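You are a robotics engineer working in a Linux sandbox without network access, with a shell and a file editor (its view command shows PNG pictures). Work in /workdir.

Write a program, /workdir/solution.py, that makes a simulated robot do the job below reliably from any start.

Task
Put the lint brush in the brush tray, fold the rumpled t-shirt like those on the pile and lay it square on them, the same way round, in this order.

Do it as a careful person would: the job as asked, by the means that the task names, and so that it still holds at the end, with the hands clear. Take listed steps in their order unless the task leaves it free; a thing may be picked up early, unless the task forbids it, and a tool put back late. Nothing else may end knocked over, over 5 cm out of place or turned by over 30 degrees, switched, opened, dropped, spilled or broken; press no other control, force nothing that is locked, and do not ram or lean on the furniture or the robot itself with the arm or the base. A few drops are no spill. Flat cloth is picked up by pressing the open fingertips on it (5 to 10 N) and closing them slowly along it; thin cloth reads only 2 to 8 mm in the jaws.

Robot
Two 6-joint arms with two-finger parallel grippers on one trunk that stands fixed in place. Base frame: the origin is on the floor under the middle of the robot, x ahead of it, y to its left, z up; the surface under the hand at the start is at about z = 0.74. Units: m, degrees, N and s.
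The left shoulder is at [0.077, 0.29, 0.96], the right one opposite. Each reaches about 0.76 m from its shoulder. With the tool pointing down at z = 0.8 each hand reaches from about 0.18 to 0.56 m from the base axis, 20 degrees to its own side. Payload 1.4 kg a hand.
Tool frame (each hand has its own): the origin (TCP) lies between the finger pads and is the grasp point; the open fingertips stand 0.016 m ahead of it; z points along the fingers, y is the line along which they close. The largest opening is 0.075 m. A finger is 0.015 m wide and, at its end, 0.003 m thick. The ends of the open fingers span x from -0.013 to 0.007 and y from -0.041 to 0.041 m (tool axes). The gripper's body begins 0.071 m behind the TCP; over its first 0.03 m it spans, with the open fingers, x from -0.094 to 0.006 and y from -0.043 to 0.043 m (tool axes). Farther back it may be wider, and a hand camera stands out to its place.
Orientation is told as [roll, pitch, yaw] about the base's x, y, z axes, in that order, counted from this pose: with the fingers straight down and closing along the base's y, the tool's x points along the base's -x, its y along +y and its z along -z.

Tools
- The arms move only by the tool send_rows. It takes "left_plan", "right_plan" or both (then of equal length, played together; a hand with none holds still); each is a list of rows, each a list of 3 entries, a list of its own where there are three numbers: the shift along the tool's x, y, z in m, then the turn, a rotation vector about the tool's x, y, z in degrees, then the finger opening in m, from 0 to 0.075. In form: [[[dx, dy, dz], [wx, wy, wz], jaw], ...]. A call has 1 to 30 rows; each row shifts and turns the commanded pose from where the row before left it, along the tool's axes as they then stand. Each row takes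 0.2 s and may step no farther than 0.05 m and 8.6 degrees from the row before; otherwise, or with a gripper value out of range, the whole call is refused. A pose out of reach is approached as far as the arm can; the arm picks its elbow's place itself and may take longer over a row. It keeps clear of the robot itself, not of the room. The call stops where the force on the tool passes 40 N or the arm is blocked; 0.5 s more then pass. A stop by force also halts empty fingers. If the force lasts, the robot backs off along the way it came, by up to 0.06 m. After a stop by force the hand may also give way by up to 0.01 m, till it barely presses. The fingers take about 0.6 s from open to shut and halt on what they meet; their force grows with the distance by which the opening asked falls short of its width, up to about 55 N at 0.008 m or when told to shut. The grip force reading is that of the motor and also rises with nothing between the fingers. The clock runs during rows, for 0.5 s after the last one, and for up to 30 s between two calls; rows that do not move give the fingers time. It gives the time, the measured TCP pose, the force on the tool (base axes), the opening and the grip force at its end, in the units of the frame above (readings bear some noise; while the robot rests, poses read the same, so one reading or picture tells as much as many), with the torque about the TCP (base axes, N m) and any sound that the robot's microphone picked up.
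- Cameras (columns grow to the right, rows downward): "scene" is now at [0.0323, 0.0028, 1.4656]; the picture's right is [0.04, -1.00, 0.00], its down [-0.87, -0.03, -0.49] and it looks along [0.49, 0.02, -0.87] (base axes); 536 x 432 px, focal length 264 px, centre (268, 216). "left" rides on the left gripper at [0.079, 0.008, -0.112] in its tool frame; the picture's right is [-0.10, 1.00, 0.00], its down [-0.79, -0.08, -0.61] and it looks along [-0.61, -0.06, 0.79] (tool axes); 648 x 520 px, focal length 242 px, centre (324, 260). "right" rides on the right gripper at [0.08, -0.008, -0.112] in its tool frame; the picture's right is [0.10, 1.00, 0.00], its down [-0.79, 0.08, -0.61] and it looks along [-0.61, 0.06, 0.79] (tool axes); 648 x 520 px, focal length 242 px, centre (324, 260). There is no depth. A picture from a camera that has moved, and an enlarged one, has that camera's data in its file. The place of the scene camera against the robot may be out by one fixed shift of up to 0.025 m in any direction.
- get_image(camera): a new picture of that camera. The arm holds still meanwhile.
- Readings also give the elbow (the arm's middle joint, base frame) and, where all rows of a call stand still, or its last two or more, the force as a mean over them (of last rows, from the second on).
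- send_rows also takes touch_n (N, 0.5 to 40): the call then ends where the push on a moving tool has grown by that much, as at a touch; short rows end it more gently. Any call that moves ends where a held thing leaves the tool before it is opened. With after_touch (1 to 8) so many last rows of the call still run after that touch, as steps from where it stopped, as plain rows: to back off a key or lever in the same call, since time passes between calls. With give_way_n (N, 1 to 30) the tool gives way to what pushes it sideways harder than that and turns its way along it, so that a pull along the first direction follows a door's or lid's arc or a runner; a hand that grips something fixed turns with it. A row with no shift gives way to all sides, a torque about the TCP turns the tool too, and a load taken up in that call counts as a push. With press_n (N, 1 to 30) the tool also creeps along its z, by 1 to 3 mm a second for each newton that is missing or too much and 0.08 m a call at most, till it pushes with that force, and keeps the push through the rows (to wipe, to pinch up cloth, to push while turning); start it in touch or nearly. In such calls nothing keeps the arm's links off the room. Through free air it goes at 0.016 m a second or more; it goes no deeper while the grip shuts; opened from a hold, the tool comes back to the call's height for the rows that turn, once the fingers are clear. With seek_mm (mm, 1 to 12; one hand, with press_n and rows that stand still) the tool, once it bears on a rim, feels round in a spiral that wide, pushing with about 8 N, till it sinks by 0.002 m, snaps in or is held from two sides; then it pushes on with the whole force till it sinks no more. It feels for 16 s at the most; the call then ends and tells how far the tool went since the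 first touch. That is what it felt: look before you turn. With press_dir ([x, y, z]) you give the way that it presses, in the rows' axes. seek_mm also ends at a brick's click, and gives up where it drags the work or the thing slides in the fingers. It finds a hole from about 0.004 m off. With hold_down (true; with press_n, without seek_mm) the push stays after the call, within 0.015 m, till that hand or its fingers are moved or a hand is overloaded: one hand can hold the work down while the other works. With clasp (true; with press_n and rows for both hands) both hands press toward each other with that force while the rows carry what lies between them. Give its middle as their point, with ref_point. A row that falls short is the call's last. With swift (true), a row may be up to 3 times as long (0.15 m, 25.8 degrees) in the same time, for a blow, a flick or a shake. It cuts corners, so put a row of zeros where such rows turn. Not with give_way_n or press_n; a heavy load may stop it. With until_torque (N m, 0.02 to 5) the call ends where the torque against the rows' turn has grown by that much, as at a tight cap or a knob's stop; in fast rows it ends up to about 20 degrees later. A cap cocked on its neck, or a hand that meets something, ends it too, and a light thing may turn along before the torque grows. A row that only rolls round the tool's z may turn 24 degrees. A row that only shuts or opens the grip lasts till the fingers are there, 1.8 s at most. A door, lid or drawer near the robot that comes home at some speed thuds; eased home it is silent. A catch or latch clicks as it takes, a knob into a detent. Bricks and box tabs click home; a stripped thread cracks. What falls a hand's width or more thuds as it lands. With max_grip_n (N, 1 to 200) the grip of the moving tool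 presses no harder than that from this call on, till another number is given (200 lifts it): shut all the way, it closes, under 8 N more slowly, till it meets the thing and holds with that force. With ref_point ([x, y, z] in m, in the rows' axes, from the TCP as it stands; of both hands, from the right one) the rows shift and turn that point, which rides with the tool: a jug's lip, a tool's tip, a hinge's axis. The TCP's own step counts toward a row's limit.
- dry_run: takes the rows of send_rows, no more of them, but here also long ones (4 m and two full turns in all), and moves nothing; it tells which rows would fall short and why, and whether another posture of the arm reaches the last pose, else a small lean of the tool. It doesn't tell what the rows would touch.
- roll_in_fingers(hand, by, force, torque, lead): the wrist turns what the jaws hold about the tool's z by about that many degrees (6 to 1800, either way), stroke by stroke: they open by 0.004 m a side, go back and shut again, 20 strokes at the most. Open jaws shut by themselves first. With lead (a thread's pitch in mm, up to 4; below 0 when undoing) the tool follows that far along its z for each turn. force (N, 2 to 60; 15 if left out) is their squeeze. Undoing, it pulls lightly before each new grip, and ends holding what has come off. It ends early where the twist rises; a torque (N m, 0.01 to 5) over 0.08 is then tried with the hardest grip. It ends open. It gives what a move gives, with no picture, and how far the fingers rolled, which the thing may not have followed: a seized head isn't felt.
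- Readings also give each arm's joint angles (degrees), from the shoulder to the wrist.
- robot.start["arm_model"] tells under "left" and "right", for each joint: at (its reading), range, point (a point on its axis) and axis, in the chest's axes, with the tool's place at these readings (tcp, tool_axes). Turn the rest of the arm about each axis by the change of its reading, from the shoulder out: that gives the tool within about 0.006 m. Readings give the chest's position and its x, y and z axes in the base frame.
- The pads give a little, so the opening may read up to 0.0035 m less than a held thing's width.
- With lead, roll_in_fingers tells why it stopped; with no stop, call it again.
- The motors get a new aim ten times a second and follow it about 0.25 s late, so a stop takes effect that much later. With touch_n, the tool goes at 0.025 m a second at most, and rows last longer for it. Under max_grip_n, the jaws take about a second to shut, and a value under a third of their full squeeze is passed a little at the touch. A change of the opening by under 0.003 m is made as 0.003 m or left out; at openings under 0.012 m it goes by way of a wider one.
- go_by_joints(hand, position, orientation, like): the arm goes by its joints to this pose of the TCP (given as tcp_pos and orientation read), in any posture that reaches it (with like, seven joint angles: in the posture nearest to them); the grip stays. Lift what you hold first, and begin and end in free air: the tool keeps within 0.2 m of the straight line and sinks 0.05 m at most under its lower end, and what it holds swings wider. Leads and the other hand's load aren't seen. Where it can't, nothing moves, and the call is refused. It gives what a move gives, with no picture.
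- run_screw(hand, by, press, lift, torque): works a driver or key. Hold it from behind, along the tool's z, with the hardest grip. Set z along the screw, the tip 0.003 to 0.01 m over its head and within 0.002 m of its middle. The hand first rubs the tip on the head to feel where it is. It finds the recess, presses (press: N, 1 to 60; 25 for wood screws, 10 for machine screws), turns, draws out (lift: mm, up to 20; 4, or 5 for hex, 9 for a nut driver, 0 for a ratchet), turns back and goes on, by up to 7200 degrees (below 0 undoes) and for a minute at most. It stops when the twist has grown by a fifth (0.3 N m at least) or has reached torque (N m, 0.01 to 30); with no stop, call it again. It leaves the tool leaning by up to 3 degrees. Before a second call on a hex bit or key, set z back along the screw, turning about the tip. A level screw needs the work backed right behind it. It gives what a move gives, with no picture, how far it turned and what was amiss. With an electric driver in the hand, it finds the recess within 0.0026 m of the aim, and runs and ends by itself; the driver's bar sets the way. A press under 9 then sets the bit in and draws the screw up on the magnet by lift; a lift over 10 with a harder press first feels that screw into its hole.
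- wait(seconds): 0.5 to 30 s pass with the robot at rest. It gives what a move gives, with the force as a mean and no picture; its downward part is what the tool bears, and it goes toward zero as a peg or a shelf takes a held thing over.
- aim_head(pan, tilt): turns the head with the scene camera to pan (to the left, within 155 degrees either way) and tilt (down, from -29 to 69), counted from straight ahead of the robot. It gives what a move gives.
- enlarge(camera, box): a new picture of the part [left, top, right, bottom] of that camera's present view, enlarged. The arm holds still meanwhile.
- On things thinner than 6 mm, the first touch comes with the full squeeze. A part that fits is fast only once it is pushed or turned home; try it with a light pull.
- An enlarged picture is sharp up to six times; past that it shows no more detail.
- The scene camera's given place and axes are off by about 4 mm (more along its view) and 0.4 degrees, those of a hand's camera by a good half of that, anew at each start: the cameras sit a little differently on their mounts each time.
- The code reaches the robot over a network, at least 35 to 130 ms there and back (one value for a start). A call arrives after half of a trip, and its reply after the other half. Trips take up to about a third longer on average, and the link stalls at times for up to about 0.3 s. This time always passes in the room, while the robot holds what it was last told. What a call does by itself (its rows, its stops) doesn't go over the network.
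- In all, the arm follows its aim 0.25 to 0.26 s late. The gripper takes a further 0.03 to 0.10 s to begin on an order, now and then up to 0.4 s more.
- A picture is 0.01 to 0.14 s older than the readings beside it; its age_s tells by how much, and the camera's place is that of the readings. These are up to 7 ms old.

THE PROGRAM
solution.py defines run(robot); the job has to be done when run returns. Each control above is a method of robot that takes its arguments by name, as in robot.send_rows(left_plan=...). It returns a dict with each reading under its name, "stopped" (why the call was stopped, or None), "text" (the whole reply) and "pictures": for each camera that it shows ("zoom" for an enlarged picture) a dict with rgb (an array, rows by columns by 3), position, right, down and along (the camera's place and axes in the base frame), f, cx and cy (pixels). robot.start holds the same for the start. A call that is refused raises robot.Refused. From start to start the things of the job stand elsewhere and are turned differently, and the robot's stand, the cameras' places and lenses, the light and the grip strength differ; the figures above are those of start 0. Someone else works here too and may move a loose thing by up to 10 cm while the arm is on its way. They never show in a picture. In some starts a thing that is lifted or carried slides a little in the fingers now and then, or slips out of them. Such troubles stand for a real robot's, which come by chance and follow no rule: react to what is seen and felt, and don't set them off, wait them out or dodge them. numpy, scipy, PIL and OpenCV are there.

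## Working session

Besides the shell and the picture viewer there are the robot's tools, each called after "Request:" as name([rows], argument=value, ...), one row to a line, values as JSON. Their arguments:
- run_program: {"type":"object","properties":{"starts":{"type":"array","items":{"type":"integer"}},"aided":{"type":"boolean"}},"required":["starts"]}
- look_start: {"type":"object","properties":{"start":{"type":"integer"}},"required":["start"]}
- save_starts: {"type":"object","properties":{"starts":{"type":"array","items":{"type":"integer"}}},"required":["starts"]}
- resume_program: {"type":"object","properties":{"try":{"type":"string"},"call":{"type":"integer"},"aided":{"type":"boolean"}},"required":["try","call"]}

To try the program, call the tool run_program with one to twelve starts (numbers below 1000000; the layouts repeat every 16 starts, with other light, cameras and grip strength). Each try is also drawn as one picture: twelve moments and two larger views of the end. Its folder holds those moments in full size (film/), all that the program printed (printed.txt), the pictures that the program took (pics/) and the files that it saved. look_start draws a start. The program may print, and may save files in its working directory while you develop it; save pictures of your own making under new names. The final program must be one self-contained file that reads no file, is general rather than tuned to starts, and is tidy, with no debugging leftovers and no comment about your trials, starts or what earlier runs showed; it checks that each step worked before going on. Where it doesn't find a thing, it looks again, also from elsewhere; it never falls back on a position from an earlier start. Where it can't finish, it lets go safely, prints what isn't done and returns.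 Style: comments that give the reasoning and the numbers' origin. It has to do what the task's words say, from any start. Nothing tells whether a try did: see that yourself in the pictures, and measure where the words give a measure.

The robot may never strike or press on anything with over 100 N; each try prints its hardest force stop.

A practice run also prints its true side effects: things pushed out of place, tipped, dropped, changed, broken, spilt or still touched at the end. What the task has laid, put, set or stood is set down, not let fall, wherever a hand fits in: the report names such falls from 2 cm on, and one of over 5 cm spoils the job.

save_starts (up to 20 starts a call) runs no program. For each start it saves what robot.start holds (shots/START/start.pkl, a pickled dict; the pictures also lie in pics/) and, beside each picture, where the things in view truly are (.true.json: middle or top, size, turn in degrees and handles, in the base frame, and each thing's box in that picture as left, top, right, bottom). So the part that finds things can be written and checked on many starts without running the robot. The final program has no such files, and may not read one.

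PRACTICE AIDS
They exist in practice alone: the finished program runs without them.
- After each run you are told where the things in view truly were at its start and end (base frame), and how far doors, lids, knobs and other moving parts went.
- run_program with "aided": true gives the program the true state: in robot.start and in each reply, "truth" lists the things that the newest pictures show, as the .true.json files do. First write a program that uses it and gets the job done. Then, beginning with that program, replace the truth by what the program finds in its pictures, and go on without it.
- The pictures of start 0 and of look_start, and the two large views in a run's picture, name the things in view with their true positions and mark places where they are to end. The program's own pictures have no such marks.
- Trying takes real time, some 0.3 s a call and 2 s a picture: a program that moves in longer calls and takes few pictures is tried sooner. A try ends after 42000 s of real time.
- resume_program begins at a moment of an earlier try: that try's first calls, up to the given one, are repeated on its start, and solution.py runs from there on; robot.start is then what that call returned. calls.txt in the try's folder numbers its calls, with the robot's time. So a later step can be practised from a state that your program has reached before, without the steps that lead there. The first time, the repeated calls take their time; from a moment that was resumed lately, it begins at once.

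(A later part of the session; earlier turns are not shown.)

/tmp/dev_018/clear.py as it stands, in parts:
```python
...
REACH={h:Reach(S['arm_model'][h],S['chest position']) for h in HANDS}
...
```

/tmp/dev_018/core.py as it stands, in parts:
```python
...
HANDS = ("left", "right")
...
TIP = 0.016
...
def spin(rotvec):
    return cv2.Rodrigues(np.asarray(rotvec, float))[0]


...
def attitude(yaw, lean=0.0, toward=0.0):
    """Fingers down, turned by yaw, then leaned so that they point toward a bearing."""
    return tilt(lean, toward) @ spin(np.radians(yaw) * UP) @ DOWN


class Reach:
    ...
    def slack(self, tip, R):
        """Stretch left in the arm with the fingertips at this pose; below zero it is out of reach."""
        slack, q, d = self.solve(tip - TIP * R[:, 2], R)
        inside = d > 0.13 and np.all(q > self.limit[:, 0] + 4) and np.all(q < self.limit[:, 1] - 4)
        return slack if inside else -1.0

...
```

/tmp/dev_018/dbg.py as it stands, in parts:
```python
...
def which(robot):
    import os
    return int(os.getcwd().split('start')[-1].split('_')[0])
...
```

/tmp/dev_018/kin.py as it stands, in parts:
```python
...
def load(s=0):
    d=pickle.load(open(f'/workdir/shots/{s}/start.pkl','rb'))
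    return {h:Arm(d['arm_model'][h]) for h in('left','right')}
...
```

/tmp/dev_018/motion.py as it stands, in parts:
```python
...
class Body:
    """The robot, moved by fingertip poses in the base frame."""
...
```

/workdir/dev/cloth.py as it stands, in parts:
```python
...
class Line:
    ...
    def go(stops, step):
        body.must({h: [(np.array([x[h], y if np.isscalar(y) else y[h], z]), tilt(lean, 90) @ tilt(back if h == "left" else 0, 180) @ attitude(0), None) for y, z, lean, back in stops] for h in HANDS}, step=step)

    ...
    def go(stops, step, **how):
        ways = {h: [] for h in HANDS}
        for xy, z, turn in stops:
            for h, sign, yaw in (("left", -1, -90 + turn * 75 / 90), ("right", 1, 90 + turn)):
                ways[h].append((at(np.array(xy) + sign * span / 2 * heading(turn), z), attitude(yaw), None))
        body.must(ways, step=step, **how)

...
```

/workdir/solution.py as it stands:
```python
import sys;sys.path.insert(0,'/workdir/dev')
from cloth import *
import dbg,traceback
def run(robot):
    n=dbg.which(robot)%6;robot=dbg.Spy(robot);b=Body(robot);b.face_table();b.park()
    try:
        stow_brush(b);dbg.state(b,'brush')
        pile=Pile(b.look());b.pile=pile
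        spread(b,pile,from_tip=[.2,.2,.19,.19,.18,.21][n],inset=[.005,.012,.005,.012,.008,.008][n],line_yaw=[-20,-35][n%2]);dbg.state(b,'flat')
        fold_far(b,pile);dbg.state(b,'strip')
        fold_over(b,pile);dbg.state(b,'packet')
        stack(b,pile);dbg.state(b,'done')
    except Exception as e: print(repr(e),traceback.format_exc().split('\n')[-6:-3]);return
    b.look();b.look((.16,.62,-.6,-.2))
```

```bash
cd /workdir; cat dev/cloth.py
```

```text
from shape import *

LENGTH, BODY, WIDTH = 0.677, 0.5, 0.286
FLAP = (BODY - WIDTH) / 2
X, Y = np.array([1.0, 0.0]), np.array([0.0, 1.0])


def take(body, plan, pile, grips, surface=TABLE, force=6):
    """grips: hand -> (xy, yaw, opening). Each hand checks its spot with its own camera, then pinches."""
    todo, spots = list(grips), {}
    for attempt in range(3):
        over = {}
        for h in todo:
            xy, yaw, opening = grips[h]
            xy = np.maximum(xy + body.offset[h], [0.222, -1])
            over[h] = xy, body.level(h, xy, yaw, surface), opening
        if attempt:
            body.must({h: (at(xy, surface + 0.05), R, opening) for h, (xy, R, opening) in over.items()})
        else:
            body.hover(over, surface + 0.05)
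        for h in todo:
            shift, wrong = sight(plan, body.glance(h, over[h][0], plan.z), pile, body.offset[h])
            body.robot.log('sight', h, grips[h][0].round(3), shift.round(3), round(wrong, 3))
            if not attempt and wrong < 0.04:
                body.offset[h] = shift
            if wrong > 0.1 or attempt:
                shift = body.offset[h]
            spots[h] = np.maximum(grips[h][0] + shift, [0.22, -1])
        todo = body.pinch({h: spots[h] for h in todo}, surface, force + 2 * attempt)
        if not todo:
            return spots
    raise Trouble("the fingers got no cloth")


class Line:
    """The shirt held along y between both hands, as on a clothes line."""

    def __init__(self, body, span, yaws, left=0.425):
        self.body, self.span, self.yaws, self.left = body, span, yaws, left

    def move(self, path, step=0.04, rest=0, **how):
        """path: x, z and how much shorter than the taut span the line is there."""
        ways = {h: [] for h in HANDS}
        for x, z, ease in path:
            pitch = np.clip(220 * (z - 0.95), 0, 75) - np.clip(200 * (0.34 - x), 0, 20)
            for h, y in (("left", self.left), ("right", self.left - self.span + ease)):
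                ways[h].append((np.array([x, y, z]), tilt(pitch, 0) @ attitude(self.yaws[h]), None))
        self.last = path[-1]
        self.body.must(ways, step=step, rest=rest, **how)

    def measured(self):
        return self.body.pose("left")[0][1] - self.body.pose("right")[0][1]

    def tighten(self, lag):
        """Draw the hands apart till the cloth holds them back by this much."""
        for _ in range(5):
            behind = self.span - self.measured()
            self.body.robot.log('span', round(self.span, 3), round(behind, 3))
            if behind > lag - 0.004:
                break
            self.span += max(0.02, lag + 0.005 - behind)
            self.move([self.last], step=0.02, rest=1)
        self.span += lag - (self.span - self.measured())


def lay(body, line, lag=0.028, near=0.235, out=0.7, mid=0.62, top=1.32):
    line.move([(0.52, top, 0)], rest=1)
    line.tighten(lag)
    body.robot.get_image(camera="scene")
    line.move([(0.5, top + 0.01, 0), (out, top - 0.02, 0), (mid, 1.13, 0.01), (near + 0.09, 0.85, lag), (near, 0.785, lag + 0.01), (near, 0.752, lag + 0.015)],
              step=[0.02, 0.047, 0.047, 0.04, 0.03, 0.02])
    body.release({"left": 0.008 * Y, "right": -0.005 * Y})
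    body.park()


def spread(body, pile, from_tip=0.2, inset=0.005, hem_in=FLAP, hem_yaw=50, line_yaw=-20, **how):
    plan = body.look()
    plan = Plan(plan.pic, TABLE + 0.03, plan.area)
    mask = shirt_mask(plan, pile.mask)
    edge = outline(plan, mask)
    tip = edge[np.argmax(edge @ [0.6, 1])]
    shoulder = ends_of_line(plan, mask, tip - from_tip * Y, X)[1] - inset * X
    take(body, plan, pile, {"right": (shoulder, 25, 0.035)}, force=5)
    body.must({"right": [(at(shoulder + [0.03, 0.0], 0.83), None, None), (np.array([0.6, -0.13, 0.87]), attitude(-20), None)]})
    plan = body.look()
    mask = shirt_mask(plan, pile.mask)
    edge = outline(plan, mask)
    corner = edge[np.argmax(edge @ [-1, 1])]
    hem = ends_of_line(plan, mask, corner - hem_in * Y, X)[0] + 0.008 * X
    take(body, plan, pile, {"left": (hem, hem_yaw, 0.05)})
    line = Line(body, 0.56, {"left": line_yaw, "right": -75})
    body.must({"left": (np.array([0.38, 0.3, 0.95]), attitude((hem_yaw + line_yaw) / 2), None), "right": (np.array([0.56, -0.14, 0.97]), attitude(-50), None)})
    lay(body, line, **how)


def side_line(plan, mask, ys, end):
    point, axis = fit_line(np.array([ends_of_line(plan, mask, y * Y, X)[end] for y in ys]))
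    return point, axis * np.sign(axis[1])


def arch(start, end, tuck, bulge=0.25, count=8):
    """Path of a folded edge: it hangs straight down from the fingers while the cloth peels off and settles."""
    half = np.linalg.norm(end - start) / 2 + tuck
    path = []
    for t in np.linspace(-1, 1, count + 1)[1:]:
        q = np.array([t, 1 - abs(t)])
        q += bulge * (unit(q) - q)
        path.append(at((start + end) / 2 + q[0] * (end - start) / 2, TABLE + 0.01 + 0.005 * (t + 1) + 0.92 * half * q[1]))
    return path


def fold_far(body, pile, width=WIDTH, bulge=0.25):
    plan = body.look()
    mask = shirt_mask(plan, pile.mask)
    edge = outline(plan, mask)
    low, high = np.percentile(edge[:, 1], [1, 99])
    point, axis = side_line(plan, mask, np.linspace(low + 0.06, high - 0.05, 25), 0)
    across = np.array([axis[1], -axis[0]])
    collar = find_collar(edge, -axis)
    corner, tip = (edge[np.argmax(edge @ d)] for d in (across + axis, across - 0.5 * axis))
    top = walk(edge, int(np.argmax(edge @ (across - 0.5 * axis))), int(np.argmax(edge @ -axis)))
    top = top[np.linalg.norm(top - tip, axis=1) > 0.022]
    top = top[top[:, 0] < 0.68]
    body.robot.log('far', point.round(3), round(bearing(axis), 1), 'collar', collar and [round((c - point) @ across, 3) for c in collar[:2]], 'corner', corner, 'tip', tip, top[0])
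    grips = {"left": (corner - 0.016 * across - 0.006 * axis, 5, 0.045), "right": (top[0] + 0.006 * axis, 22, 0.04)}
    spots = take(body, plan, pile, grips)
    ways, sweeps = {}, {}
    for h, out in (("left", axis), ("right", -axis)):
        beyond = (grips[h][0] - point) @ across - width - 0.004
        end = spots[h] - 2 * beyond * across - 0.008 * out
        ways[h] = [(p, tilt(15 * (1 - k / 3.5), 0) @ attitude(grips[h][1] * (1 - k / 7)), None) for k, p in enumerate(arch(spots[h], end, 0, bulge))]
        sweeps[h] = -0.015 * across
    body.must({h: way[1:] for h, way in ways.items()}, step=0.025)
    body.release(sweeps)
    body.park()


def strip_of(plan, mask):
    edge = outline(plan, mask)
    low, high = np.percentile(edge[:, 1], [1, 99])
    ys = np.linspace(low + 0.05, high - 0.04, 25)
    (near, a), (far, b) = side_line(plan, mask, ys, 0), side_line(plan, mask, ys, 1)
    axis = unit(a + b)
    return edge, (near, a), (far, b), axis, np.array([axis[1], -axis[0]])


def fold_over(body, pile, overlap=0.033, high=1.115):
    plan = body.look()
    mask = shirt_mask(plan, pile.mask)
    edge, near, far, axis, across = strip_of(plan, mask)
    ends = {"left": ends_of_line(plan, mask, near[0] + 0.022 * across, near[1]), "right": ends_of_line(plan, mask, far[0] - 0.022 * across, far[1])}
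    body.robot.log('strip', round(bearing(near[1]), 1), round(bearing(far[1]), 1), round((far[0] - near[0]) @ across, 3), ends)
    spots = take(body, plan, pile, {h: (ends[h][0] + 0.006 * axis, bearing(across), 0.04) for h in HANDS})
    length = np.mean([np.linalg.norm(b - a) for a, b in ends.values()])
    span = np.linalg.norm(spots["right"] - spots["left"]) + 0.008
    x = {"left": 0.24, "right": 0.24 + span}

    def go(stops, step):
        body.must({h: [(np.array([x[h], y if np.isscalar(y) else y[h], z]), tilt(lean, 90) @ tilt(back if h == "left" else 0, 180) @ attitude(0), None) for y, z, lean, back in stops] for h in HANDS}, step=step)

    start = np.mean([s[1] for s in spots.values()])
    hem = start + length - (high - TABLE) + 0.03
    go([(start, 0.86, 0, 15), (start, high, 20, 0), (start + 0.02, high - 0.005, 20, 0), (hem - 0.1, 0.875, 20, 10)], 0.04)
    land = {}
    for h in HANDS:
        near_plan = body.glance(h, (x[h], hem), size=0.15)
        seen = near_plan.xy[opened(near_plan.blue, 0.004) & (np.abs(near_plan.xy[..., 0] - x[h] - (0.03 if h == "left" else -0.03)) < 0.025)]
        land[h] = (np.percentile(seen[:, 1], 99.5) if len(seen) else hem) + overlap - 0.02
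    body.robot.log('hem', round(hem, 3), land)
    body.robot.get_image(camera="scene")
    go([({h: land[h] - 0.03 for h in HANDS}, 0.8, 20, 15), (land, 0.775, 20, 15), (land, 0.758, 20, 15)], 0.025)
    body.release({h: 0.022 * Y for h in HANDS})
    body.park()


def stack(body, pile, below=0.055, near=0.19):
    plan = body.look()
    plan = Plan(plan.pic, TABLE + 0.012, plan.area)
    mask = shirt_mask(plan, pile.mask)
    edge, left, right, axis, across = strip_of(plan, mask)
    grips, hang = {}, []
    for h, (point, direction), inward, yaw in (("left", left, across, -90), ("right", right, -across, 90)):
        fold, shoulder = ends_of_line(plan, mask, point + 0.02 * inward, direction)
        side = ends_of_line(plan, mask, shoulder - below * axis, inward)[0]
        grips[h] = side + 0.004 * inward, bearing(across) + yaw, 0.05
        hang.append((side - fold) @ axis)
    body.robot.log('packet', round(bearing(axis), 1), round((right[0] - left[0]) @ across, 3), np.round(hang, 3), round(np.ptp(edge @ axis), 3), grips)
    spots = take(body, plan, pile, grips, surface=TABLE + 0.003)
    carry(body, pile, spots, np.mean(hang), near)


def carry(body, pile, spots, hang, near):
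    span = np.linalg.norm(spots["right"] - spots["left"]) - 0.02
    mid = (spots["left"] + spots["right"]) / 2
    first = bearing(spots["right"] - spots["left"])

    def go(stops, step, **how):
        ways = {h: [] for h in HANDS}
        for xy, z, turn in stops:
            for h, sign, yaw in (("left", -1, -90 + turn * 75 / 90), ("right", 1, 90 + turn)):
                ways[h].append((at(np.array(xy) + sign * span / 2 * heading(turn), z), attitude(yaw), None))
        body.must(ways, step=step, **how)

    y = pile.middle[1]
    high = PILE_TOP + hang + 0.035
    go([(mid - [0, 0.04], 0.87, first), (mid - [0, 0.14], 1.0, -10), ((0.34, -0.2), high, -45), ((0.3, y), high, -90), ((near + 0.01, y), high, -90)], 0.035, rest=2)
    body.robot.get_image(camera="scene")
    body.robot.get_image(camera="right")
    end = np.percentile(pile.edge[:, 0], 3) + hang
    go([((near, y), high - 0.03, -90), ((near + 0.04, y), high - 0.065, -90), ((end - 0.035, y), PILE_TOP + 0.09, -90), ((end, y), PILE_TOP + 0.05, -90), ((end, y), PILE_TOP + 0.015, -90)], 0.025)
    body.robot.get_image(camera="scene")
    body.robot.get_image(camera="right")
    body.release({"left": 0.03 * heading(126), "right": -0.025 * Y}, opening=0.03)
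    body.go({"left": (np.array([0.3, 0.0, 0.98]), attitude(-45), None)})
    body.park()
```

```bash
cd /workdir; cat dev/shape.py; cat dev/brush.py; cat dev/dbg.py
```

```text
from brush import *

PILE_TOP = TABLE + 0.04


def outline(plan, mask):
    contours, _ = cv2.findContours(mask.astype(np.uint8), cv2.RETR_EXTERNAL, cv2.CHAIN_APPROX_NONE)
    c = max(contours, key=len)[:, 0]
    return plan.xy[c[:, 1], c[:, 0]]


def find_pile(plan):
    parts = blobs(opened(filled(plan.blue), 0.008), 0.04)
    def fullness(blob):
        _, _, a, b = box_of(plan.xy[blob])
        return blob.sum() * Plan.CELL ** 2 / (a * b)
    return max(parts, key=fullness)


def shirt_mask(plan, pile):
    return filled(blobs(opened(closed(plan.blue, 0.002) & ~grown(pile, 0.006), 0.004), 0.02)[0])


def find_collar(edge, toward):
    """The two collar points: ends of the hull's side that spans the neck hollow."""
    hull = np.sort(cv2.convexHull(np.round(edge * 1000).astype(np.int32), returnPoints=False)[:, 0])
    centre = edge.mean(0)
    best = None
    for i, j in zip(hull, np.roll(hull, -1)):
        a, b = edge[i], edge[j]
        span = np.linalg.norm(b - a)
        if not 0.12 < span < 0.21:
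            continue
        out = unit([b[1] - a[1], a[0] - b[0]])
        out *= np.sign(out @ (a - centre))
        between = edge[i:j] if i < j else np.r_[edge[i:], edge[:j]]
        depth = ((a - between) @ out).max()
        if 0.008 < depth < 0.05 and out @ toward > 0.7 and (best is None or out @ toward > best[0]):
            best = out @ toward, a, b, out
    return best and best[1:]


def ends_of_line(plan, mask, point, direction):
    s = np.arange(-0.8, 0.8, 0.001)
    pts = point + s[:, None] * direction
    rc = np.round(plan.cell(pts)).astype(int)
    ok = (rc >= 0).all(1) & (rc < mask.shape).all(1)
    inside = pts[ok][mask[rc[ok, 0], rc[ok, 1]]]
    return inside[0], inside[-1]


def fit_line(points):
    vx, vy, x, y = cv2.fitLine(points.astype(np.float32) * 1000, cv2.DIST_HUBER, 2, 0.01, 0.01)[:, 0]
    return np.array([x, y]) / 1000, np.array([vx, vy], float)


def walk(edge, start, end):
    """The outline from one of its points to another, the short way round."""
    n = len(edge)
    step = 1 if (end - start) % n < n / 2 else -1
    return edge[(start + step * np.arange((step * (end - start)) % n + 1)) % n]


def peaks(edge, reach=12):
    """How far each point of the outline stands out from the chord between its neighbours."""
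    before, after = np.roll(edge, reach, 0), np.roll(edge, -reach, 0)
    chord = after - before
    normal = np.c_[chord[:, 1], -chord[:, 0]] / np.maximum(np.linalg.norm(chord, axis=1), 1e-6)[:, None]
    normal *= np.sign(np.sum(normal * (edge - edge.mean(0))))
    return np.sum((edge - before) * normal, 1)


def far_side(edge):
    tip, corner = (int(np.argmax(edge @ d)) for d in ([1, 0.5], [1, -1]))
    side = walk(edge, corner, tip)
    seam = side[np.linalg.norm(side - side[0], axis=1) < 0.33][10:]
    point, axis = fit_line(seam)
    axis *= np.sign(axis[1])
    across = np.array([axis[1], -axis[0]])
    inward, up = ((edge - side[0]) @ np.c_[-across, axis]).T
    score = np.where((inward > 0.1) & (inward < 0.26) & (up > 0.5), peaks(edge) + 0.1 * up - 0.02 * inward, -1)
    k = int(np.argmax(score))
    top = walk(edge, k, tip)
    return dict(tip=edge[tip], corner=side[0], point=point, axis=axis, across=across, top=top, collar=edge[k], sharp=peaks(edge)[k],
                inward=inward[k], up=up[k], bent=np.abs((seam - point) @ across).max())



def sight(plan, near, pile, guess):
    """The shift that carries the scene camera's plan onto a hand camera's plan of the same cloth."""
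    rgb = cv2.GaussianBlur(near.rgb.astype(np.float32), (0, 0), 0.8) + 4
    colour, grey = np.log(rgb[..., 2] / rgb[..., 0]), rgb.mean(-1)
    cloth = colour > np.mean(np.percentile(colour[near.seen], [4, 96]))
    finger = ~cloth & (grey < 0.42 * np.percentile(grey[near.seen & ~cloth], 90))
    middle = near.xy.mean((0, 1))
    weight = np.exp(-0.5 * np.sum((near.xy - middle) ** 2, -1) / 0.06 ** 2) * ~grown(opened(finger, 0.002) | ~near.seen, 0.004)
    for z in (TABLE, PILE_TOP):
        weight *= ~pile.covers(near.lift(near.xy, z) - guess, 0.012)
    n = 20
    row, col = np.round(plan.cell(near.origin - guess)).astype(int)
    pad = 200
    known = np.pad(plan.blue, pad)[pad + row - n:pad + row + cloth.shape[0] + n, pad + col - n:pad + col + cloth.shape[1] + n]
    wrong = cv2.matchTemplate(known.astype(np.float32), (weight * (1 - 2 * cloth)).astype(np.float32), cv2.TM_CCORR) + np.sum(weight * cloth)
    shifts = near.origin - plan.origin + Plan.CELL * (np.moveaxis(np.mgrid[-n:n + 1, -n:n + 1], 0, -1) + [row, col])
    cost = wrong * Plan.CELL ** 2 + 0.4 * np.sum((shifts - guess) ** 2, -1)
    best = np.unravel_index(np.argmin(cost), cost.shape)
    return shifts[best], wrong[best] / weight.sum()


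class Pile:
    def __init__(self, plan):
        self.mask = find_pile(plan)
        self.edge = plan.lift(outline(plan, self.mask), PILE_TOP - 0.008)
        self.middle, self.yaw, self.length, self.width = box_of(self.edge)

    def covers(self, xy, margin=0.0):
        rel = xy - self.middle
        return (np.abs(rel @ heading(self.yaw)) < self.length / 2 + margin) & (np.abs(rel @ heading(self.yaw + 90)) < self.width / 2 + margin)
from motion import *

GRIP_BACK = 0.034


def grip_brush(body, hand, middle, yaw):
    tip = at(middle - GRIP_BACK * heading(yaw), TABLE + 0.003)
    R = attitude(yaw)
    R = body.reach[hand].leaned(tip, R, body.reach[hand].lean(tip + 0.04 * UP, R))
    tip = tip + 0.5 * 0.05 * abs(R[2, 1]) * UP
    body.go({hand: [(tip + 0.15 * UP, R, 0.06), (tip + 0.04 * UP, R, 0.06), (tip, R, 0.06)]}, step=[0.045, 0.04, 0.015])
    body.settle({hand: tip})
    body.jaws([hand], [0, 0], max_grip_n=30)
    return tip, R


def stow_brush(body):
    plan = body.look()
    middle, yaw = find_brush(plan)
    tray = find_tray(plan)
    spot, R = grip_brush(body, "left", middle, yaw)
    relay, relay_yaw = np.array([0.305, 0.215]), -5.0
    goal = at(relay - GRIP_BACK * heading(relay_yaw), spot[2])
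    R2 = spin(np.radians(relay_yaw - yaw) * UP) @ R
    body.go({"left": [(spot + 0.04 * UP, R, None), (goal + 0.04 * UP, R2, None), (goal, R2, None)]}, step=[0.02, 0.04, 0.012])
    body.jaws(["left"], [0.06])
    body.go({"left": [(goal + 0.1 * UP, R2, None), (np.array([0.3, 0.35, 1.025]), attitude(0, 20), OPEN)]})
    middle, yaw = find_brush(body.look())
    body.go({"right": (np.array([0.3, -0.1, 0.935]), attitude(20), None)})
    spot, R = grip_brush(body, "right", middle, yaw)
    centre, tray_yaw, _, _ = tray
    best = None
    for head in (tray_yaw, tray_yaw + 180, tray_yaw - 8, tray_yaw + 172):
        goal = at(centre - GRIP_BACK * heading(head) - [0.014, 0], TABLE + 0.03)
        out = head + 90 if heading(head + 90) @ (centre - body.reach["right"].base) > 0 else head - 90
        out += 0.5 * wrap(body.reach["right"].toward(centre) - out)
        for lean in range(0, 56, 2):
            R2 = attitude(head, lean, out)
            if body.reach["right"].slack(goal + TIP * R2[:, 2] + 0.04 * UP, R2) > 0.013:
                if best is None or lean < best[0]:
                    best = lean, goal + TIP * R2[:, 2], R2, head
                break
    lean, goal, R2, head = best
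    body.go({"right": [(spot + 0.1 * UP, R, None), (np.array([0.45, -0.1, 0.885]), attitude(wrap(head) / 2, 15, 20), None),
                       (goal + [-0.05, 0, 0.09], R2, None), (goal + 0.04 * UP, R2, None)]}, step=[0.025, 0.045, 0.045, 0.03])
    body.go({"right": (goal - 0.005 * UP, R2, None)}, step=0.01)
    body.jaws(["right"], [0.045], max_grip_n=200)
    body.go({"right": [(goal - 0.05 * R2[:, 2] + 0.02 * UP, R2, None), (goal - 0.12 * R2[:, 2] + 0.05 * UP, R2, None)]}, step=[0.02, 0.045])
    body.park()
import sys,time,pickle,json,numpy as np
class Spy:
    """logs every call to log.txt"""
    def __init__(s,robot):
        s._r=robot;s.Refused=robot.Refused;s.start=dict(robot.start);s.n=0;s.t0=time.time();s.truth=robot.start.get('truth')
        s.f=open('log.txt','w',buffering=1)
        if 'arm_model' not in s.start: s.start['arm_model']=pickle.load(open('/workdir/shots/0/start.pkl','rb'))['arm_model']
        s.body=None
    def log(s,*a): print(*a,file=s.f)
    def shirt(s):
        for t in s.truth or []:
            if t['name']=='cleanroom t-shirt': return t
    def __getattr__(s,name):
        fn=getattr(s._r,name)
        def call(**kw):
            r=fn(**kw);s.n+=1
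            if r.get('truth'): s.truth=r['truth']
            o={k:(len(v) if 'plan' in k else v) for k,v in kw.items()}
            s.log(f'#{s.n} {name} {o} t={r.get("clock")} real={time.time()-s.t0:.0f}',*(['STOP',r['stopped']] if r.get('stopped') else []),*[f'!!{k}: {v}' for k,v in r.items() if 'reach' in k or 'sound' in k or 'short' in k])
            if name=='send_rows':
                for h in('left','right'):
                    if h+'_plan' in kw: s.log('     ',h[0],r[h+'_tcp_pos'],r[h+'_orientation'],'F',r[h+'_wrist_force'],'w',r[h+'_width'],'g',r[h+'_gripper_force'])
            if name in('enlarge','get_image') and kw['camera']=='scene' and r.get('truth') and s.shirt():
                t=s.shirt();s.log('      shirt',t.get('own_corners'),'neck',t.get('neck'),'open',t.get('lies_open'),'top',t.get('top_z'),{k:v for k,v in t.items() if k not in('own_corners','neck','lies_open','top_z','corners','box','name','centre')})
            return r
        return call
def which(robot):
    import os
    return int(os.getcwd().split('start')[-1].split('_')[0])
def state(body,tag):
    pickle.dump(dict(aim=body.aim,jaw=body.jaw,view=body.view,offset=body.offset,pile=getattr(body,"pile",None),n=body.robot.n),open(f'state_{tag}.pkl','wb'));body.robot.log('== state',tag,'after call',body.robot.n)
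def restore(body,path):
    d=pickle.load(open(path,'rb'));body.aim=d['aim'];body.jaw=d['jaw'];body.view=d["view"];body.offset=d["offset"];body.pile=d["pile"]
```

```bash
cd /workdir; cat dev/stage.py dev/zs.py dev/v.py dev/m.py dev/mont.py dev/top.py; cat dev/clear.py dev/fake.py; ls runs/018_start3 runs/018_start3/pics runs/018_start3/film; cat shots/0/pics/*scene*.true.json | head -150
```

```text
"""stage.py run stage... : log lines of the named stages, compact"""
import sys,re,glob
run=sys.argv[1];want=sys.argv[2].split(',');starts=sys.argv[3:]
for d in sorted(glob.glob(f'runs/{run}_start*')):
    if starts and d.split('start')[-1] not in starts: continue
    txt=open(d+'/log.txt').read();parts=re.split(r'== state (\w+).*\n',txt);print('=====',d)
    for body,name in zip(parts[::2],parts[1::2]+['rest']):
        if name not in want: continue
        out=[]
        for l in body.split('\n'):
            if re.match(r'#\d+ (get_image|enlarge)',l) or l.strip().startswith('shirt') or not l: continue
            l=re.sub(r"\{'(left|right)_plan': (\d+)(, 'right_plan': \d+)?",r'\2',l);l=re.sub(r" real=\d+|'press_dir': \[.*?\], |'|send_rows|\}| hand out of reach, approached as far as the arm can","",l)
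            l=re.sub(r'(\.\d{3})\d+',r'\1',l);l=re.sub(r'\[([-\d]+)\.\d, ([-\d]+)\.\d, ([-\d]+)\.\d\]',r'[\1 \2 \3]',l).replace('0.','.').replace(',','')
            if l.startswith('  '): out[-1]+=' |'+l.strip()
            else: out.append(l)
        print('\n'.join(out))
"""zs.py run index.. : paths of the n-th zoom pictures of every start of a run"""
import sys,glob
for d in sorted(glob.glob(f'runs/{sys.argv[1]}_start*'),key=lambda d:int(d.split('start')[-1])):
    z=sorted(glob.glob(d+'/pics/*zoom.png'))
    for i in sys.argv[2:]:
        if int(i)<len(z): print(z[int(i)])
"""v.py out cols res file... : top views for scene pictures"""
import sys,glob
from top import *
from mont import mont
fs=sys.argv[4:];ims=[]
for f in fs:
    p=loadpic(f)
    if 'zoom' in f or 'scene' in f: p['position']=p['position']+[.004,.001,-.013]
    ims.append(top(p,res=float(sys.argv[3]),xr=(.14,.8),yr=(float(__import__("os").environ.get("Y0",-.62)),.52)))
mont(ims,sys.argv[1],int(sys.argv[2]),1,[f.replace('runs/','').replace('/pics','') for f in fs])
"""m.py out cols height file... : montage with a common height"""
import sys,cv2
from mont import mont
H=int(sys.argv[3]);fs=sys.argv[4:];ims=[cv2.imread(f) for f in fs]
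mont([cv2.resize(i,None,fx=H/i.shape[0],fy=H/i.shape[0],interpolation=cv2.INTER_AREA) for i in ims],sys.argv[1],int(sys.argv[2]),1,[f.replace('runs/','').replace('/pics','') for f in fs])
import sys,cv2,numpy as np
def mont(files,out,cols=4,scale=1.0,labels=None):
    ims=[]
    for i,f in enumerate(files):
        im=cv2.imread(f) if isinstance(f,str) else f.copy()
        if scale!=1: im=cv2.resize(im,None,fx=scale,fy=scale,interpolation=cv2.INTER_AREA if scale<1 else cv2.INTER_CUBIC)
        lab=labels[i] if labels else (f[-28:] if isinstance(f,str) else str(i))
        cv2.putText(im,str(lab),(3,14),0,0.45,(0,0,0),3);cv2.putText(im,str(lab),(3,14),0,0.45,(0,255,255),1)
        ims.append(im)
    h=max(i.shape[0] for i in ims);w=max(i.shape[1] for i in ims)
    rows=(len(ims)+cols-1)//cols
    M=np.zeros((rows*h,cols*w,3),np.uint8)
    for k,im in enumerate(ims):
        M[k//cols*h:k//cols*h+im.shape[0],k%cols*w:k%cols*w+im.shape[1]]=im
    cv2.imwrite(out,M)
if __name__=='__main__':
    mont(sys.argv[4:],sys.argv[1],int(sys.argv[2]),float(sys.argv[3]))
import sys,json,cv2,numpy as np
def loadpic(f):
    p=json.load(open(f.replace('.png','.json')));p={k:np.array(v) if isinstance(v,list) else v for k,v in p.items()};p['rgb']=cv2.imread(f)[...,::-1];return p
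def proj(p,X):
    d=np.asarray(X)-p['position'];z=d@p['along']
    return np.stack([p['cx']+p['f']*(d@p['right'])/z,p['cy']+p['f']*(d@p['down'])/z],-1)
def ray(p,u,v,z=.74):
    d=p['along']+p['right']*(u-p['cx'])/p['f']+p['down']*(v-p['cy'])/p['f']
    return p['position']+d*(z-p['position'][2])/d[2]
def top(p,z=.745,res=.0015,xr=(.1,1.02),yr=(-.7,.6),grid=True,marks=()):
    xs=np.arange(xr[1],xr[0],-res);ys=np.arange(yr[1],yr[0],-res)
    X=np.stack(np.broadcast_arrays(xs[:,None],ys[None],z),-1);uv=proj(p,X).astype(np.float32)
    im=cv2.remap(np.ascontiguousarray(p['rgb'][...,::-1]),uv[...,0]-.5,uv[...,1]-.5,cv2.INTER_CUBIC)
    if grid:
        for x in np.arange(np.ceil(xr[0]*10),xr[1]*10)/10:
            v=int((xr[1]-x)/res);cv2.putText(im,f'{x:.1f}',(0,v+4),0,.35,(0,0,255),1)
            for y in np.arange(np.ceil(yr[0]*10),yr[1]*10)/10: cv2.circle(im,(int((yr[1]-y)/res),v),1,(0,0,255),-1)
        for y in np.arange(np.ceil(yr[0]*10),yr[1]*10)/10: cv2.putText(im,f'{y:.1f}',(int((yr[1]-y)/res)-10,im.shape[0]-4),0,.35,(0,0,255),1)
    for m in marks: cv2.drawMarker(im,(int((yr[1]-m[1])/res),int((xr[1]-m[0])/res)),(0,255,0),0,8)
    return im
if __name__=='__main__':
    from mont import mont
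    mont([top(loadpic(f),res=float(sys.argv[3])) for f in sys.argv[4:]],sys.argv[1],int(sys.argv[2]),1,[f[-30:] for f in sys.argv[4:]])
"""capsule model of the arms: clearance between them, to the wall, platform and table"""
import pickle,numpy as np
from core import *
S=pickle.load(open('/workdir/shots/1/start.pkl','rb'))
REACH={h:Reach(S['arm_model'][h],S['chest position']) for h in HANDS}
def parts(h,tcp,R):
    r=REACH[h];wrist=tcp-R@r.tool;out=at(unit(wrist[:2]-r.base),0);z=R[:,2];u=unit([z@out,z[2]])
    v=np.array([np.linalg.norm(wrist[:2]-r.base),wrist[2]])-r.neck*u-r.shoulder;d=np.linalg.norm(v)
    a=np.arccos(np.clip((d*d+r.upper**2-r.fore**2)/(2*d*r.upper),-1,1));e=r.shoulder+r.upper*heading(bearing(v)+np.degrees(a))
    P=lambda q:at(r.base,q[1])+out*q[0]
    T=lambda *q:tcp+R@np.array(q)
    segs={'base':(at(r.base,.89),P(r.shoulder),.05),'upper':(P(r.shoulder),P(e),.045),'fore':(P(e),P(r.shoulder+v),.045),'neck':(P(r.shoulder+v),wrist,.04),
          'hand':(wrist,T(-.044,0,-.105),.036),'rail':(T(-.044,-.025,-.09),T(-.044,.025,-.09),.03),'rail2':(T(-.075,0,-.086),T(-.01,0,-.086),.02),'cam':(T(-.02,0,-.125),T(.08,0,-.115),.018),'finger':(T(-.04,0,-.07),T(0,0,.006),.01)}
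    s=np.linspace(0,1,9)[:,None]
    return {k:(a+(b-a)*s,rad) for k,(a,b,rad) in segs.items()}
def clearance(poses):
    P={h:parts(h,*poses[h]) for h in HANDS};out=[]
    for k,(a,ra) in P['left'].items():
        for m,(b,rb) in P['right'].items(): out.append((np.linalg.norm(a[:,None]-b,axis=2).min()-ra-rb,f'L{k}-R{m}'))
    for h in HANDS:
        for k,(a,r) in P[h].items():
            out.append((.495-a[:,1].max()-r+.015,f'{h} {k}-wall'))
            if k not in('base','upper'): out.append((np.hypot(np.maximum(a[:,0]-.152,0),np.maximum(a[:,2]-.89,0)).min()-r+.01,f'{h} {k}-platform'))
            if k!='finger':
                top=np.where((a[:,1]<-.24)&(a[:,0]<.56),.78,.74);out.append(((a[:,2]-top).min()-r+.015,f'{h} {k}-table'))
            if k not in('base','upper'): out.append((np.linalg.norm(a[:,:2]-[0,0],axis=1).min()-r-.04,f'{h} {k}-post'))
    return min(out)
"""dry run of the solution against saved pictures: checks code paths and reach"""
import sys,pickle,glob,numpy as np,os
from top import loadpic
from core import *
from clear import clearance
class Fake:
    Refused=RuntimeError
    def __init__(s,zooms):
        s.start=pickle.load(open('/workdir/shots/1/start.pkl','rb'));s.now=dict(s.start);s.now.pop('pictures');s.zooms=list(zooms);s.t=0
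        s.reach={h:Reach(s.start['arm_model'][h],s.start['chest position']) for h in HANDS}
    def send_rows(s,**kw):
        r=dict(s.now);pose={h:(np.array(r[h+'_tcp_pos']),Rotation.from_euler('xyz',r[h+'_orientation'],degrees=True).as_matrix()@DOWN) for h in HANDS}
        n=max(len(v) for k,v in kw.items() if k.endswith('_plan'));worst=(1,'');bad=None
        for i in range(n):
            for h in HANDS:
                if h+'_plan' not in kw: continue
                d,w,j=kw[h+'_plan'][i];p,R=pose[h];k=3 if kw.get('swift') else 1
                assert np.linalg.norm(d)<=.05*k and np.linalg.norm(w)<=8.6*k,(d,w)
                p=p+R@d;R=R@spin(np.radians(w));pose[h]=p,R
                sl,q,dd=s.reach[h].solve(p,R)
                if sl<.001 or dd<.1 or (np.abs(q-[0,90,0])>[87,87,117]).any(): bad=(h,i,np.round(p,3),round(sl,3),np.round(q),round(dd,2))
                r[h+'_tcp_pos']=list(np.round(p,5));r[h+'_orientation']=list(Rotation.from_matrix(R@DOWN).as_euler('xyz',degrees=True));r[h+'_width']=max(j,.004)
            c=clearance(pose)
            if c[0]<worst[0]: worst=(round(c[0],3),c[1],i,[np.round(pose[h][0],2).tolist() for h in HANDS])
        if bad: print('UNREACH call',s.t,*bad)
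        if worst[0]<.015: print('CLOSE call',s.t,*worst)
        s.t+=1;r['clock']=round(r['clock']+.2*n+.6,1);s.now=r;return r
    def aim_head(s,**k): return s.now
    def get_image(s,camera): return {'pictures':{camera:loadpic('/workdir/runs/007_start1/pics/003_scene.png') if camera=='scene' else s.start['pictures'][camera]}}
    def enlarge(s,**k): return {'pictures':{'zoom':loadpic(s.zooms.pop(0) if len(s.zooms)>1 else s.zooms[0])}}
if __name__=='__main__':
    os.makedirs('/tmp/f_start0',exist_ok=True);zs=[os.path.abspath(z) for z in sys.argv[1:]];os.chdir('/tmp/f_start0')
    import runpy
    runpy.run_path('/workdir/solution.py')['run'](Fake(zs))
runs/018_start3:
calls.txt
film
film.png
log.txt
pics
printed.txt
solution.py
state_brush.pkl
state_flat.pkl
state_strip.pkl

runs/018_start3/film:
00_0s.png
01_7s.png
02_20s.png
03_26s.png
04_47s.png
05_61s.png
06_76s.png
07_87s.png
08_101s.png
09_106s.png
10_122s.png
11_130s.png

runs/018_start3/pics:
000_left.json
000_left.png
000_right.json
000_right.png
000_scene.json
000_scene.png
002_scene.json
002_scene.png
004_zoom.json
004_zoom.png
013_zoom.json
013_zoom.png
029_zoom.json
029_zoom.png
030_zoom.json
030_zoom.png
033_right.json
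033_right.png
042_zoom.json
042_zoom.png
045_left.json
045_left.png
057_scene.json
057_scene.png
064_zoom.json
064_zoom.png
066_left.json
066_left.png
067_right.json
067_right.png
080_zoom.json
080_zoom.png
{"time_s": 0.0, "things": [{"name": "lint brush", "centre": [0.439, 0.333, 0.752], "size": [0.185, 0.048, 0.025], "yaw": -24.0, "tilt": 0, "foot_top_z": [0.74, 0.765], "box": [142, 184, 179, 236]}, {"name": "brush tray", "top": [0.726, -0.392, 0.744], "size": [0.25, 0.1], "yaw": -59.0}, {"name": "cleanroom t-shirt", "centre": [0.451, -0.041, 0.754], "corners": [[0.212, 0.164, 0.742], [0.196, -0.188, 0.774], [0.568, -0.246, 0.744], [0.594, 0.231, 0.747]], "top_z": 0.792, "own_corners": [[0.212, 0.164, 0.742], [0.201, -0.19, 0.764], [0.577, -0.237, 0.743], [0.594, 0.231, 0.747]], "lies_open": 0.44, "neck": [0.597, -0.049, 0.77], "box": [206, 162, 351, 294]}, {"name": "folded cleanroom t-shirt", "centre": [0.367, -0.396, 0.769], "size": [0.286, 0.372, 0.02], "yaw": -89.0, "tilt": 0, "foot_top_z": [0.76, 0.779], "box": [356, 184, 484, 301]}, {"name": "folded cleanroom t-shirt", "centre": [0.385, -0.403, 0.749], "size": [0.286, 0.372, 0.02], "yaw": -91.0, "tilt": 0, "foot_top_z": [0.736, 0.762], "box": [360, 222, 477, 301]}]}
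```

View /workdir/start0/pics/000_scene.png

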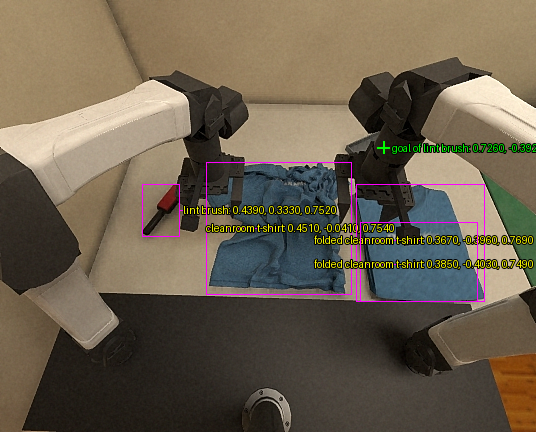

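```bash
cd /workdir; python3 dev/v.py view/a.png 1 0.001 runs/018_start3/pics/029_zoom.png; Y0=-.3 python3 dev/v.py view/b.png 4 0.002 $(python3 dev/zs.py 018 5 6)
```

```text
(no output)
```

View /workdir/view/a.png

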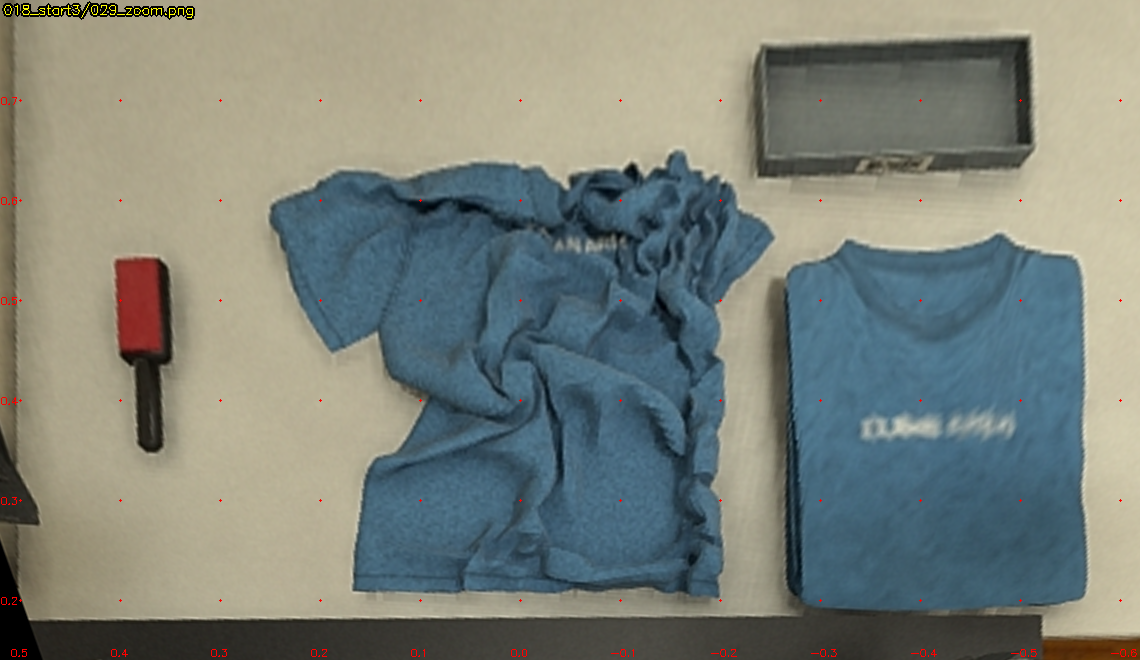

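View /workdir/view/b.png

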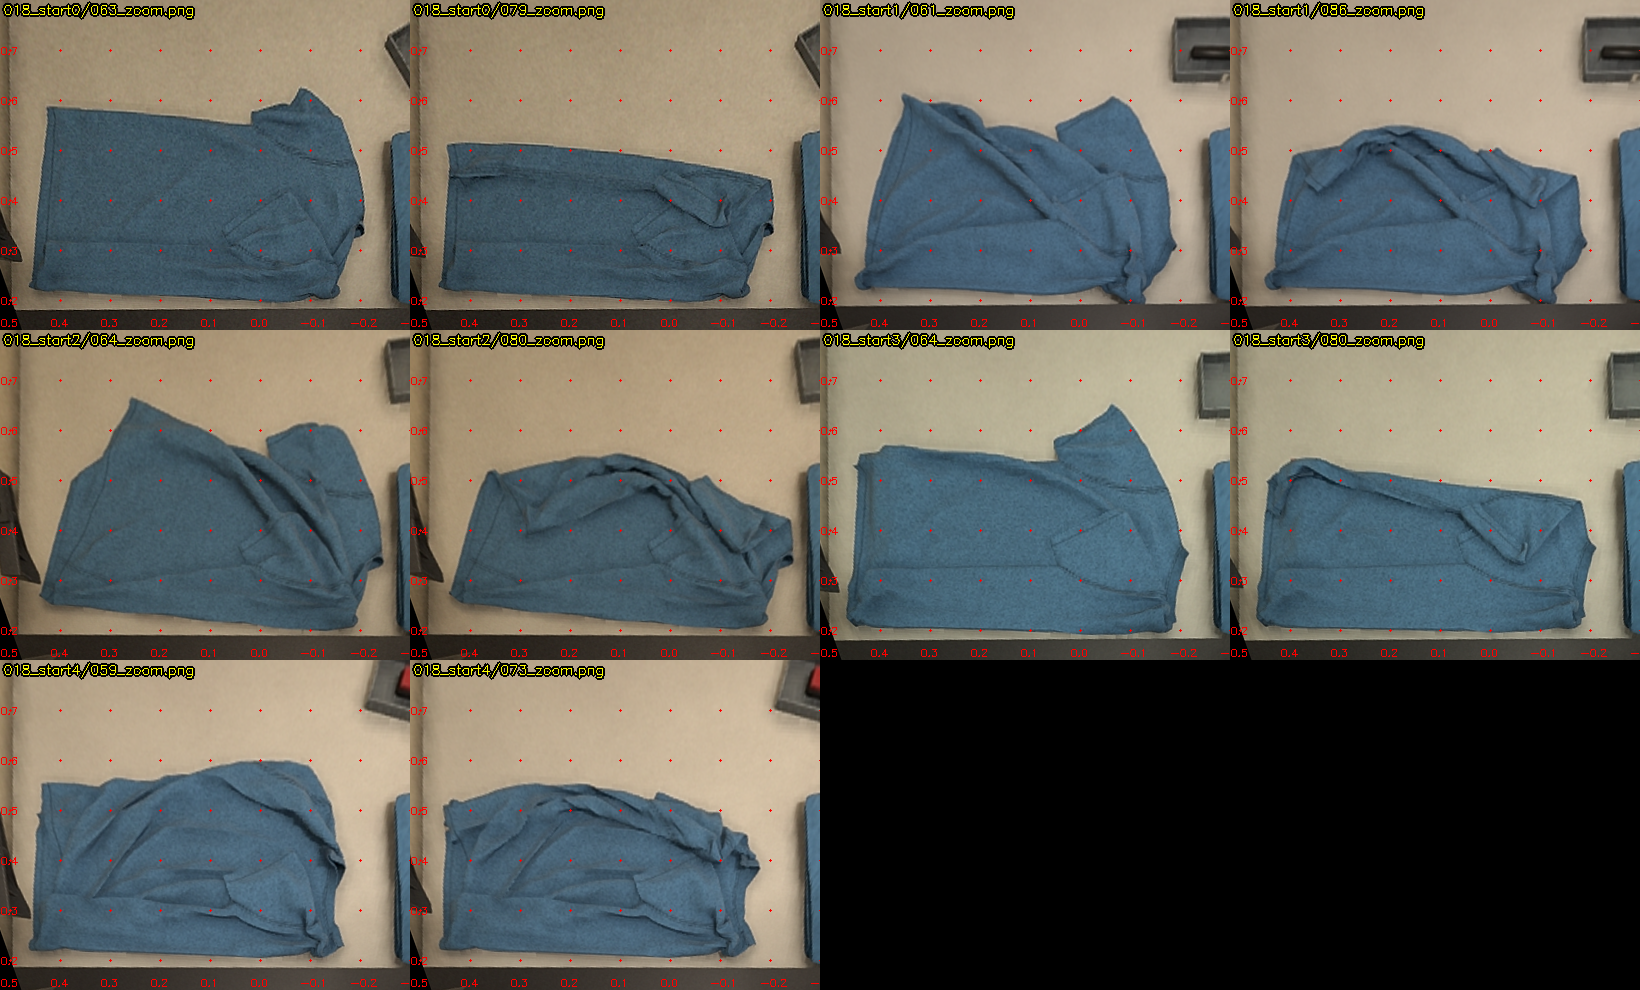

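```bash
cd /workdir; grep -l dry_run runs/*/solution.py | head; grep -h "STOP\|!!" runs/018_start3/log.txt | cut -c1-400; tail -8 runs/018_start3/log.txt | cut -c1-250; cat runs/018_start3/printed.txt | tail -20 | cut -c1-400; python3 - <<'E'
import pickle,numpy as np
S=pickle.load(open('shots/1/start.pkl','rb'))
print(S.keys());print(S['arm_model']['left'])
import sys;sys.path.insert(0,'dev')
from clear import *
print(vars(REACH['left']))
E
```

```text
runs/002_start0/solution.py
#65 send_rows {'left_plan': 20, 'right_plan': 20} t=129.9 real=1108 !!left hand out of reach, approached as far as the arm can: row 17 (row 17: the arm would meet the other arm; short by 0.005 m and 1.0 degrees)
      r [0.1829, -0.4798, 1.0196] [-0.6, -10.2, -49.9] F [3.9, -1.7, 3.0] w 0.075 g 0.1
== state strip after call 63
#64 enlarge {'camera': 'scene', 'box': [109, 140, 462, 313]} t=None real=1106
      shirt [[0.286, 0.425, 0.749], [0.481, 0.422, 0.749], [0.336, -0.068, 0.766], [0.43, -0.091, 0.747]] neck [0.282, -0.188, 0.742] open 0.52 top 0.796 {}
strip 89.0 82.5 0.298 {'left': (array([ 0.21755208, -0.18078256]), array([0.22844137, 0.46612581])), 'right': (array([ 0.4362096 , -0.18656828]), array([0.51633791, 0.42218082]))}
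#65 send_rows {'left_plan': 20, 'right_plan': 20} t=129.9 real=1108 !!left hand out of reach, approached as far as the arm can: row 17 (row 17: the arm would meet the other arm; short by 0.005 m and 1.0 degrees)
      l [0.2592, -0.1307, 0.8896] [-15.6, 8.6, -7.5] F [-7.9, 11.2, -1.1] w 0.04 g 0.1
      r [0.4423, -0.204, 0.8957] [-0.7, -1.4, -8.1] F [-10.2, -4.0, -1.0] w 0.04 g 0.1
Trouble('a pose was out of reach') ['    self.must(ways)', '    ~~~~~~~~~^^^^^^', '  File "/workdir/dev/motion.py", line 77, in must']
dict_keys(['stopped', 'text', 'clock', 'left_tcp_pos', 'left_orientation', 'left_wrist_force', 'left_moment', 'left_width', 'left_gripper_force', 'left_joint angles', 'left_elbow', 'right_tcp_pos', 'right_orientation', 'right_wrist_force', 'right_moment', 'right_width', 'right_gripper_force', 'right_joint angles', 'right_elbow', 'chest position', 'chest axes', 'head pan, tilt', 'pictures', 'arm_model'])
{'at': [41.95, 13.14, 0.0, 83.64, 83.01, 89.65, 41.9], 'range': [[-148.0, 173.0], [-88.0, 118.0], [0.0, 0.0], [2.0, 175.0], [-88.0, 88.0], [2.0, 178.0], [-118.0, 118.0]], 'point': [[0.06, 0.3, -0.0409], [0.0749, 0.2866, 0.0], [0.0749, 0.2866, 0.0], [0.1195, 0.2465, 0.2571], [0.3057, 0.0792, 0.2878], [0.3353, 0.0526, 0.2139], [0.3059, 0.0787, 0.1785]], 'axis': [[0.0, 0.0, -1.0], [0.6684, 0.7438, 0.0], [0.0, 0.0, 0.0], [0.6684, 0.7438, 0.0], [0.6684, 0.7438, 0.0], [0.7438, -0.6684, 0.0037], [0.0013, 0.0071, 1.0]], 'slides': [False, False, False, False, False, False, False], 'tcp': [0.2617, 0.0778, 0.0475], 'tool_axes': [[-1.0, 0.0008, 0.0013], [0.0008, 1.0, -0.0071], [-0.0013, -0.0071, -1.0]]}
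{'base': array([0.0601, 0.3001]), 'shoulder': array([0.02003921, 0.96      ]), 'upper': np.float64(0.26400299240728303), 'fore': np.float64(0.25219480565626246), 'neck': np.float64(0.07404791908970555), 'tool': array([ 4.40287798e-02, -5.29666303e-06,  1.66318597e-01]), 'limit': array([[ -88.,   88.],
       [   2.,  178.],
       [-118.,  118.]]), 'bend0': -13.711406195483036}
```

```bash
cd /workdir; cp solution.py dev/old/sol018.py; cat > solution.py <<'E'
import sys;sys.path.insert(0,'/workdir/dev')
from cloth import *
import dbg,traceback,pickle,time
from clear import clearance
def rows_of(start,track):
    p,R=start;rows=[]
    for p2,R2 in track:
        rows.append([(R.T@(p2-p-TIP*(R2[:,2]-R[:,2]))).tolist(),Rotation.from_matrix(R.T@R2).as_rotvec(degrees=True).tolist(),0.04]);p,R=p2,R2
    return rows
def run(robot):
    n=dbg.which(robot);b=Body(robot);rng=np.random.default_rng(n)
    b.go({'left':(np.array([.33,.17,.98]),attitude(0),.04),'right':(np.array([.33,-.17,.98]),attitude(0),.04)})
    out=[];t0=time.time()
    def ok(h,p,R): return b.reach[h].slack(p,R)>.008
    while len(out)<500 and time.time()-t0<500:
        kind=n%3
        if kind==0:
            y=rng.uniform(-.24,.12);z=rng.choice([.75,.78,rng.uniform(.8,1.2)])
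            pl=np.array([rng.uniform(.21,.32),y+rng.uniform(-.03,.03),z]);pr=pl+[rng.uniform(.2,.3),rng.uniform(-.05,.03),0]
            Rl=attitude(rng.uniform(-100,20),rng.uniform(0,45),rng.uniform(-200,100));Rr=attitude(rng.uniform(-20,100),rng.uniform(0,45),rng.uniform(-30,120))
        elif kind==1:
            x=rng.uniform(.17,.35);z=rng.uniform(.95,1.2)
            pl=np.array([x,rng.uniform(-.29,-.2),z]);pr=pl+[rng.uniform(-.03,.03),-rng.uniform(.2,.28),0]
            Rl=attitude(rng.uniform(-110,0),rng.uniform(20,95),rng.uniform(-110,-60));Rr=attitude(rng.uniform(-100,20),rng.uniform(0,80),rng.uniform(-120,60))
        else:
            pl=np.array([rng.uniform(.17,.3),rng.uniform(-.1,.45),rng.uniform(.745,.85)]);pr=np.array([rng.uniform(.17,.3),rng.uniform(-.55,pl[1]-.15),rng.uniform(.745,.85)])
            Rl=attitude(rng.uniform(-100,100),rng.uniform(0,35),rng.uniform(-180,180));Rr=attitude(rng.uniform(-100,100),rng.uniform(0,35),rng.uniform(-180,180))
        goal={'left':(pl,Rl),'right':(pr,Rr)};tr={}
        for h in HANDS:
            p,R=b.aim[h];w=Rotation.from_matrix(R.T@goal[h][1]).as_rotvec()
            via=goal[h][0]+[.07,.06 if h=='left' else -.03,0]
            tr[h]=[(p+(via-p)*s,R@spin(w*s)) for s in np.arange(1,13)/12]+[(via+(goal[h][0]-via)*s,goal[h][1]) for s in np.arange(1,11)/10]
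        if not all(ok(h,*q) for h in HANDS for q in tr[h]): continue
        try: r=robot.dry_run(**{h+'_plan':rows_of(b.aim[h],tr[h]) for h in HANDS})
        except robot.Refused as e: r={'text':'REFUSED '+str(e)}
        out.append((tr,{k:v for k,v in r.items() if k!='pictures'}))
        if len(out)<6: print(r)
    print(len(out),time.time()-t0)
    pickle.dump(out,open('probe.pkl','wb'))
E
```

```text
(no output)
```

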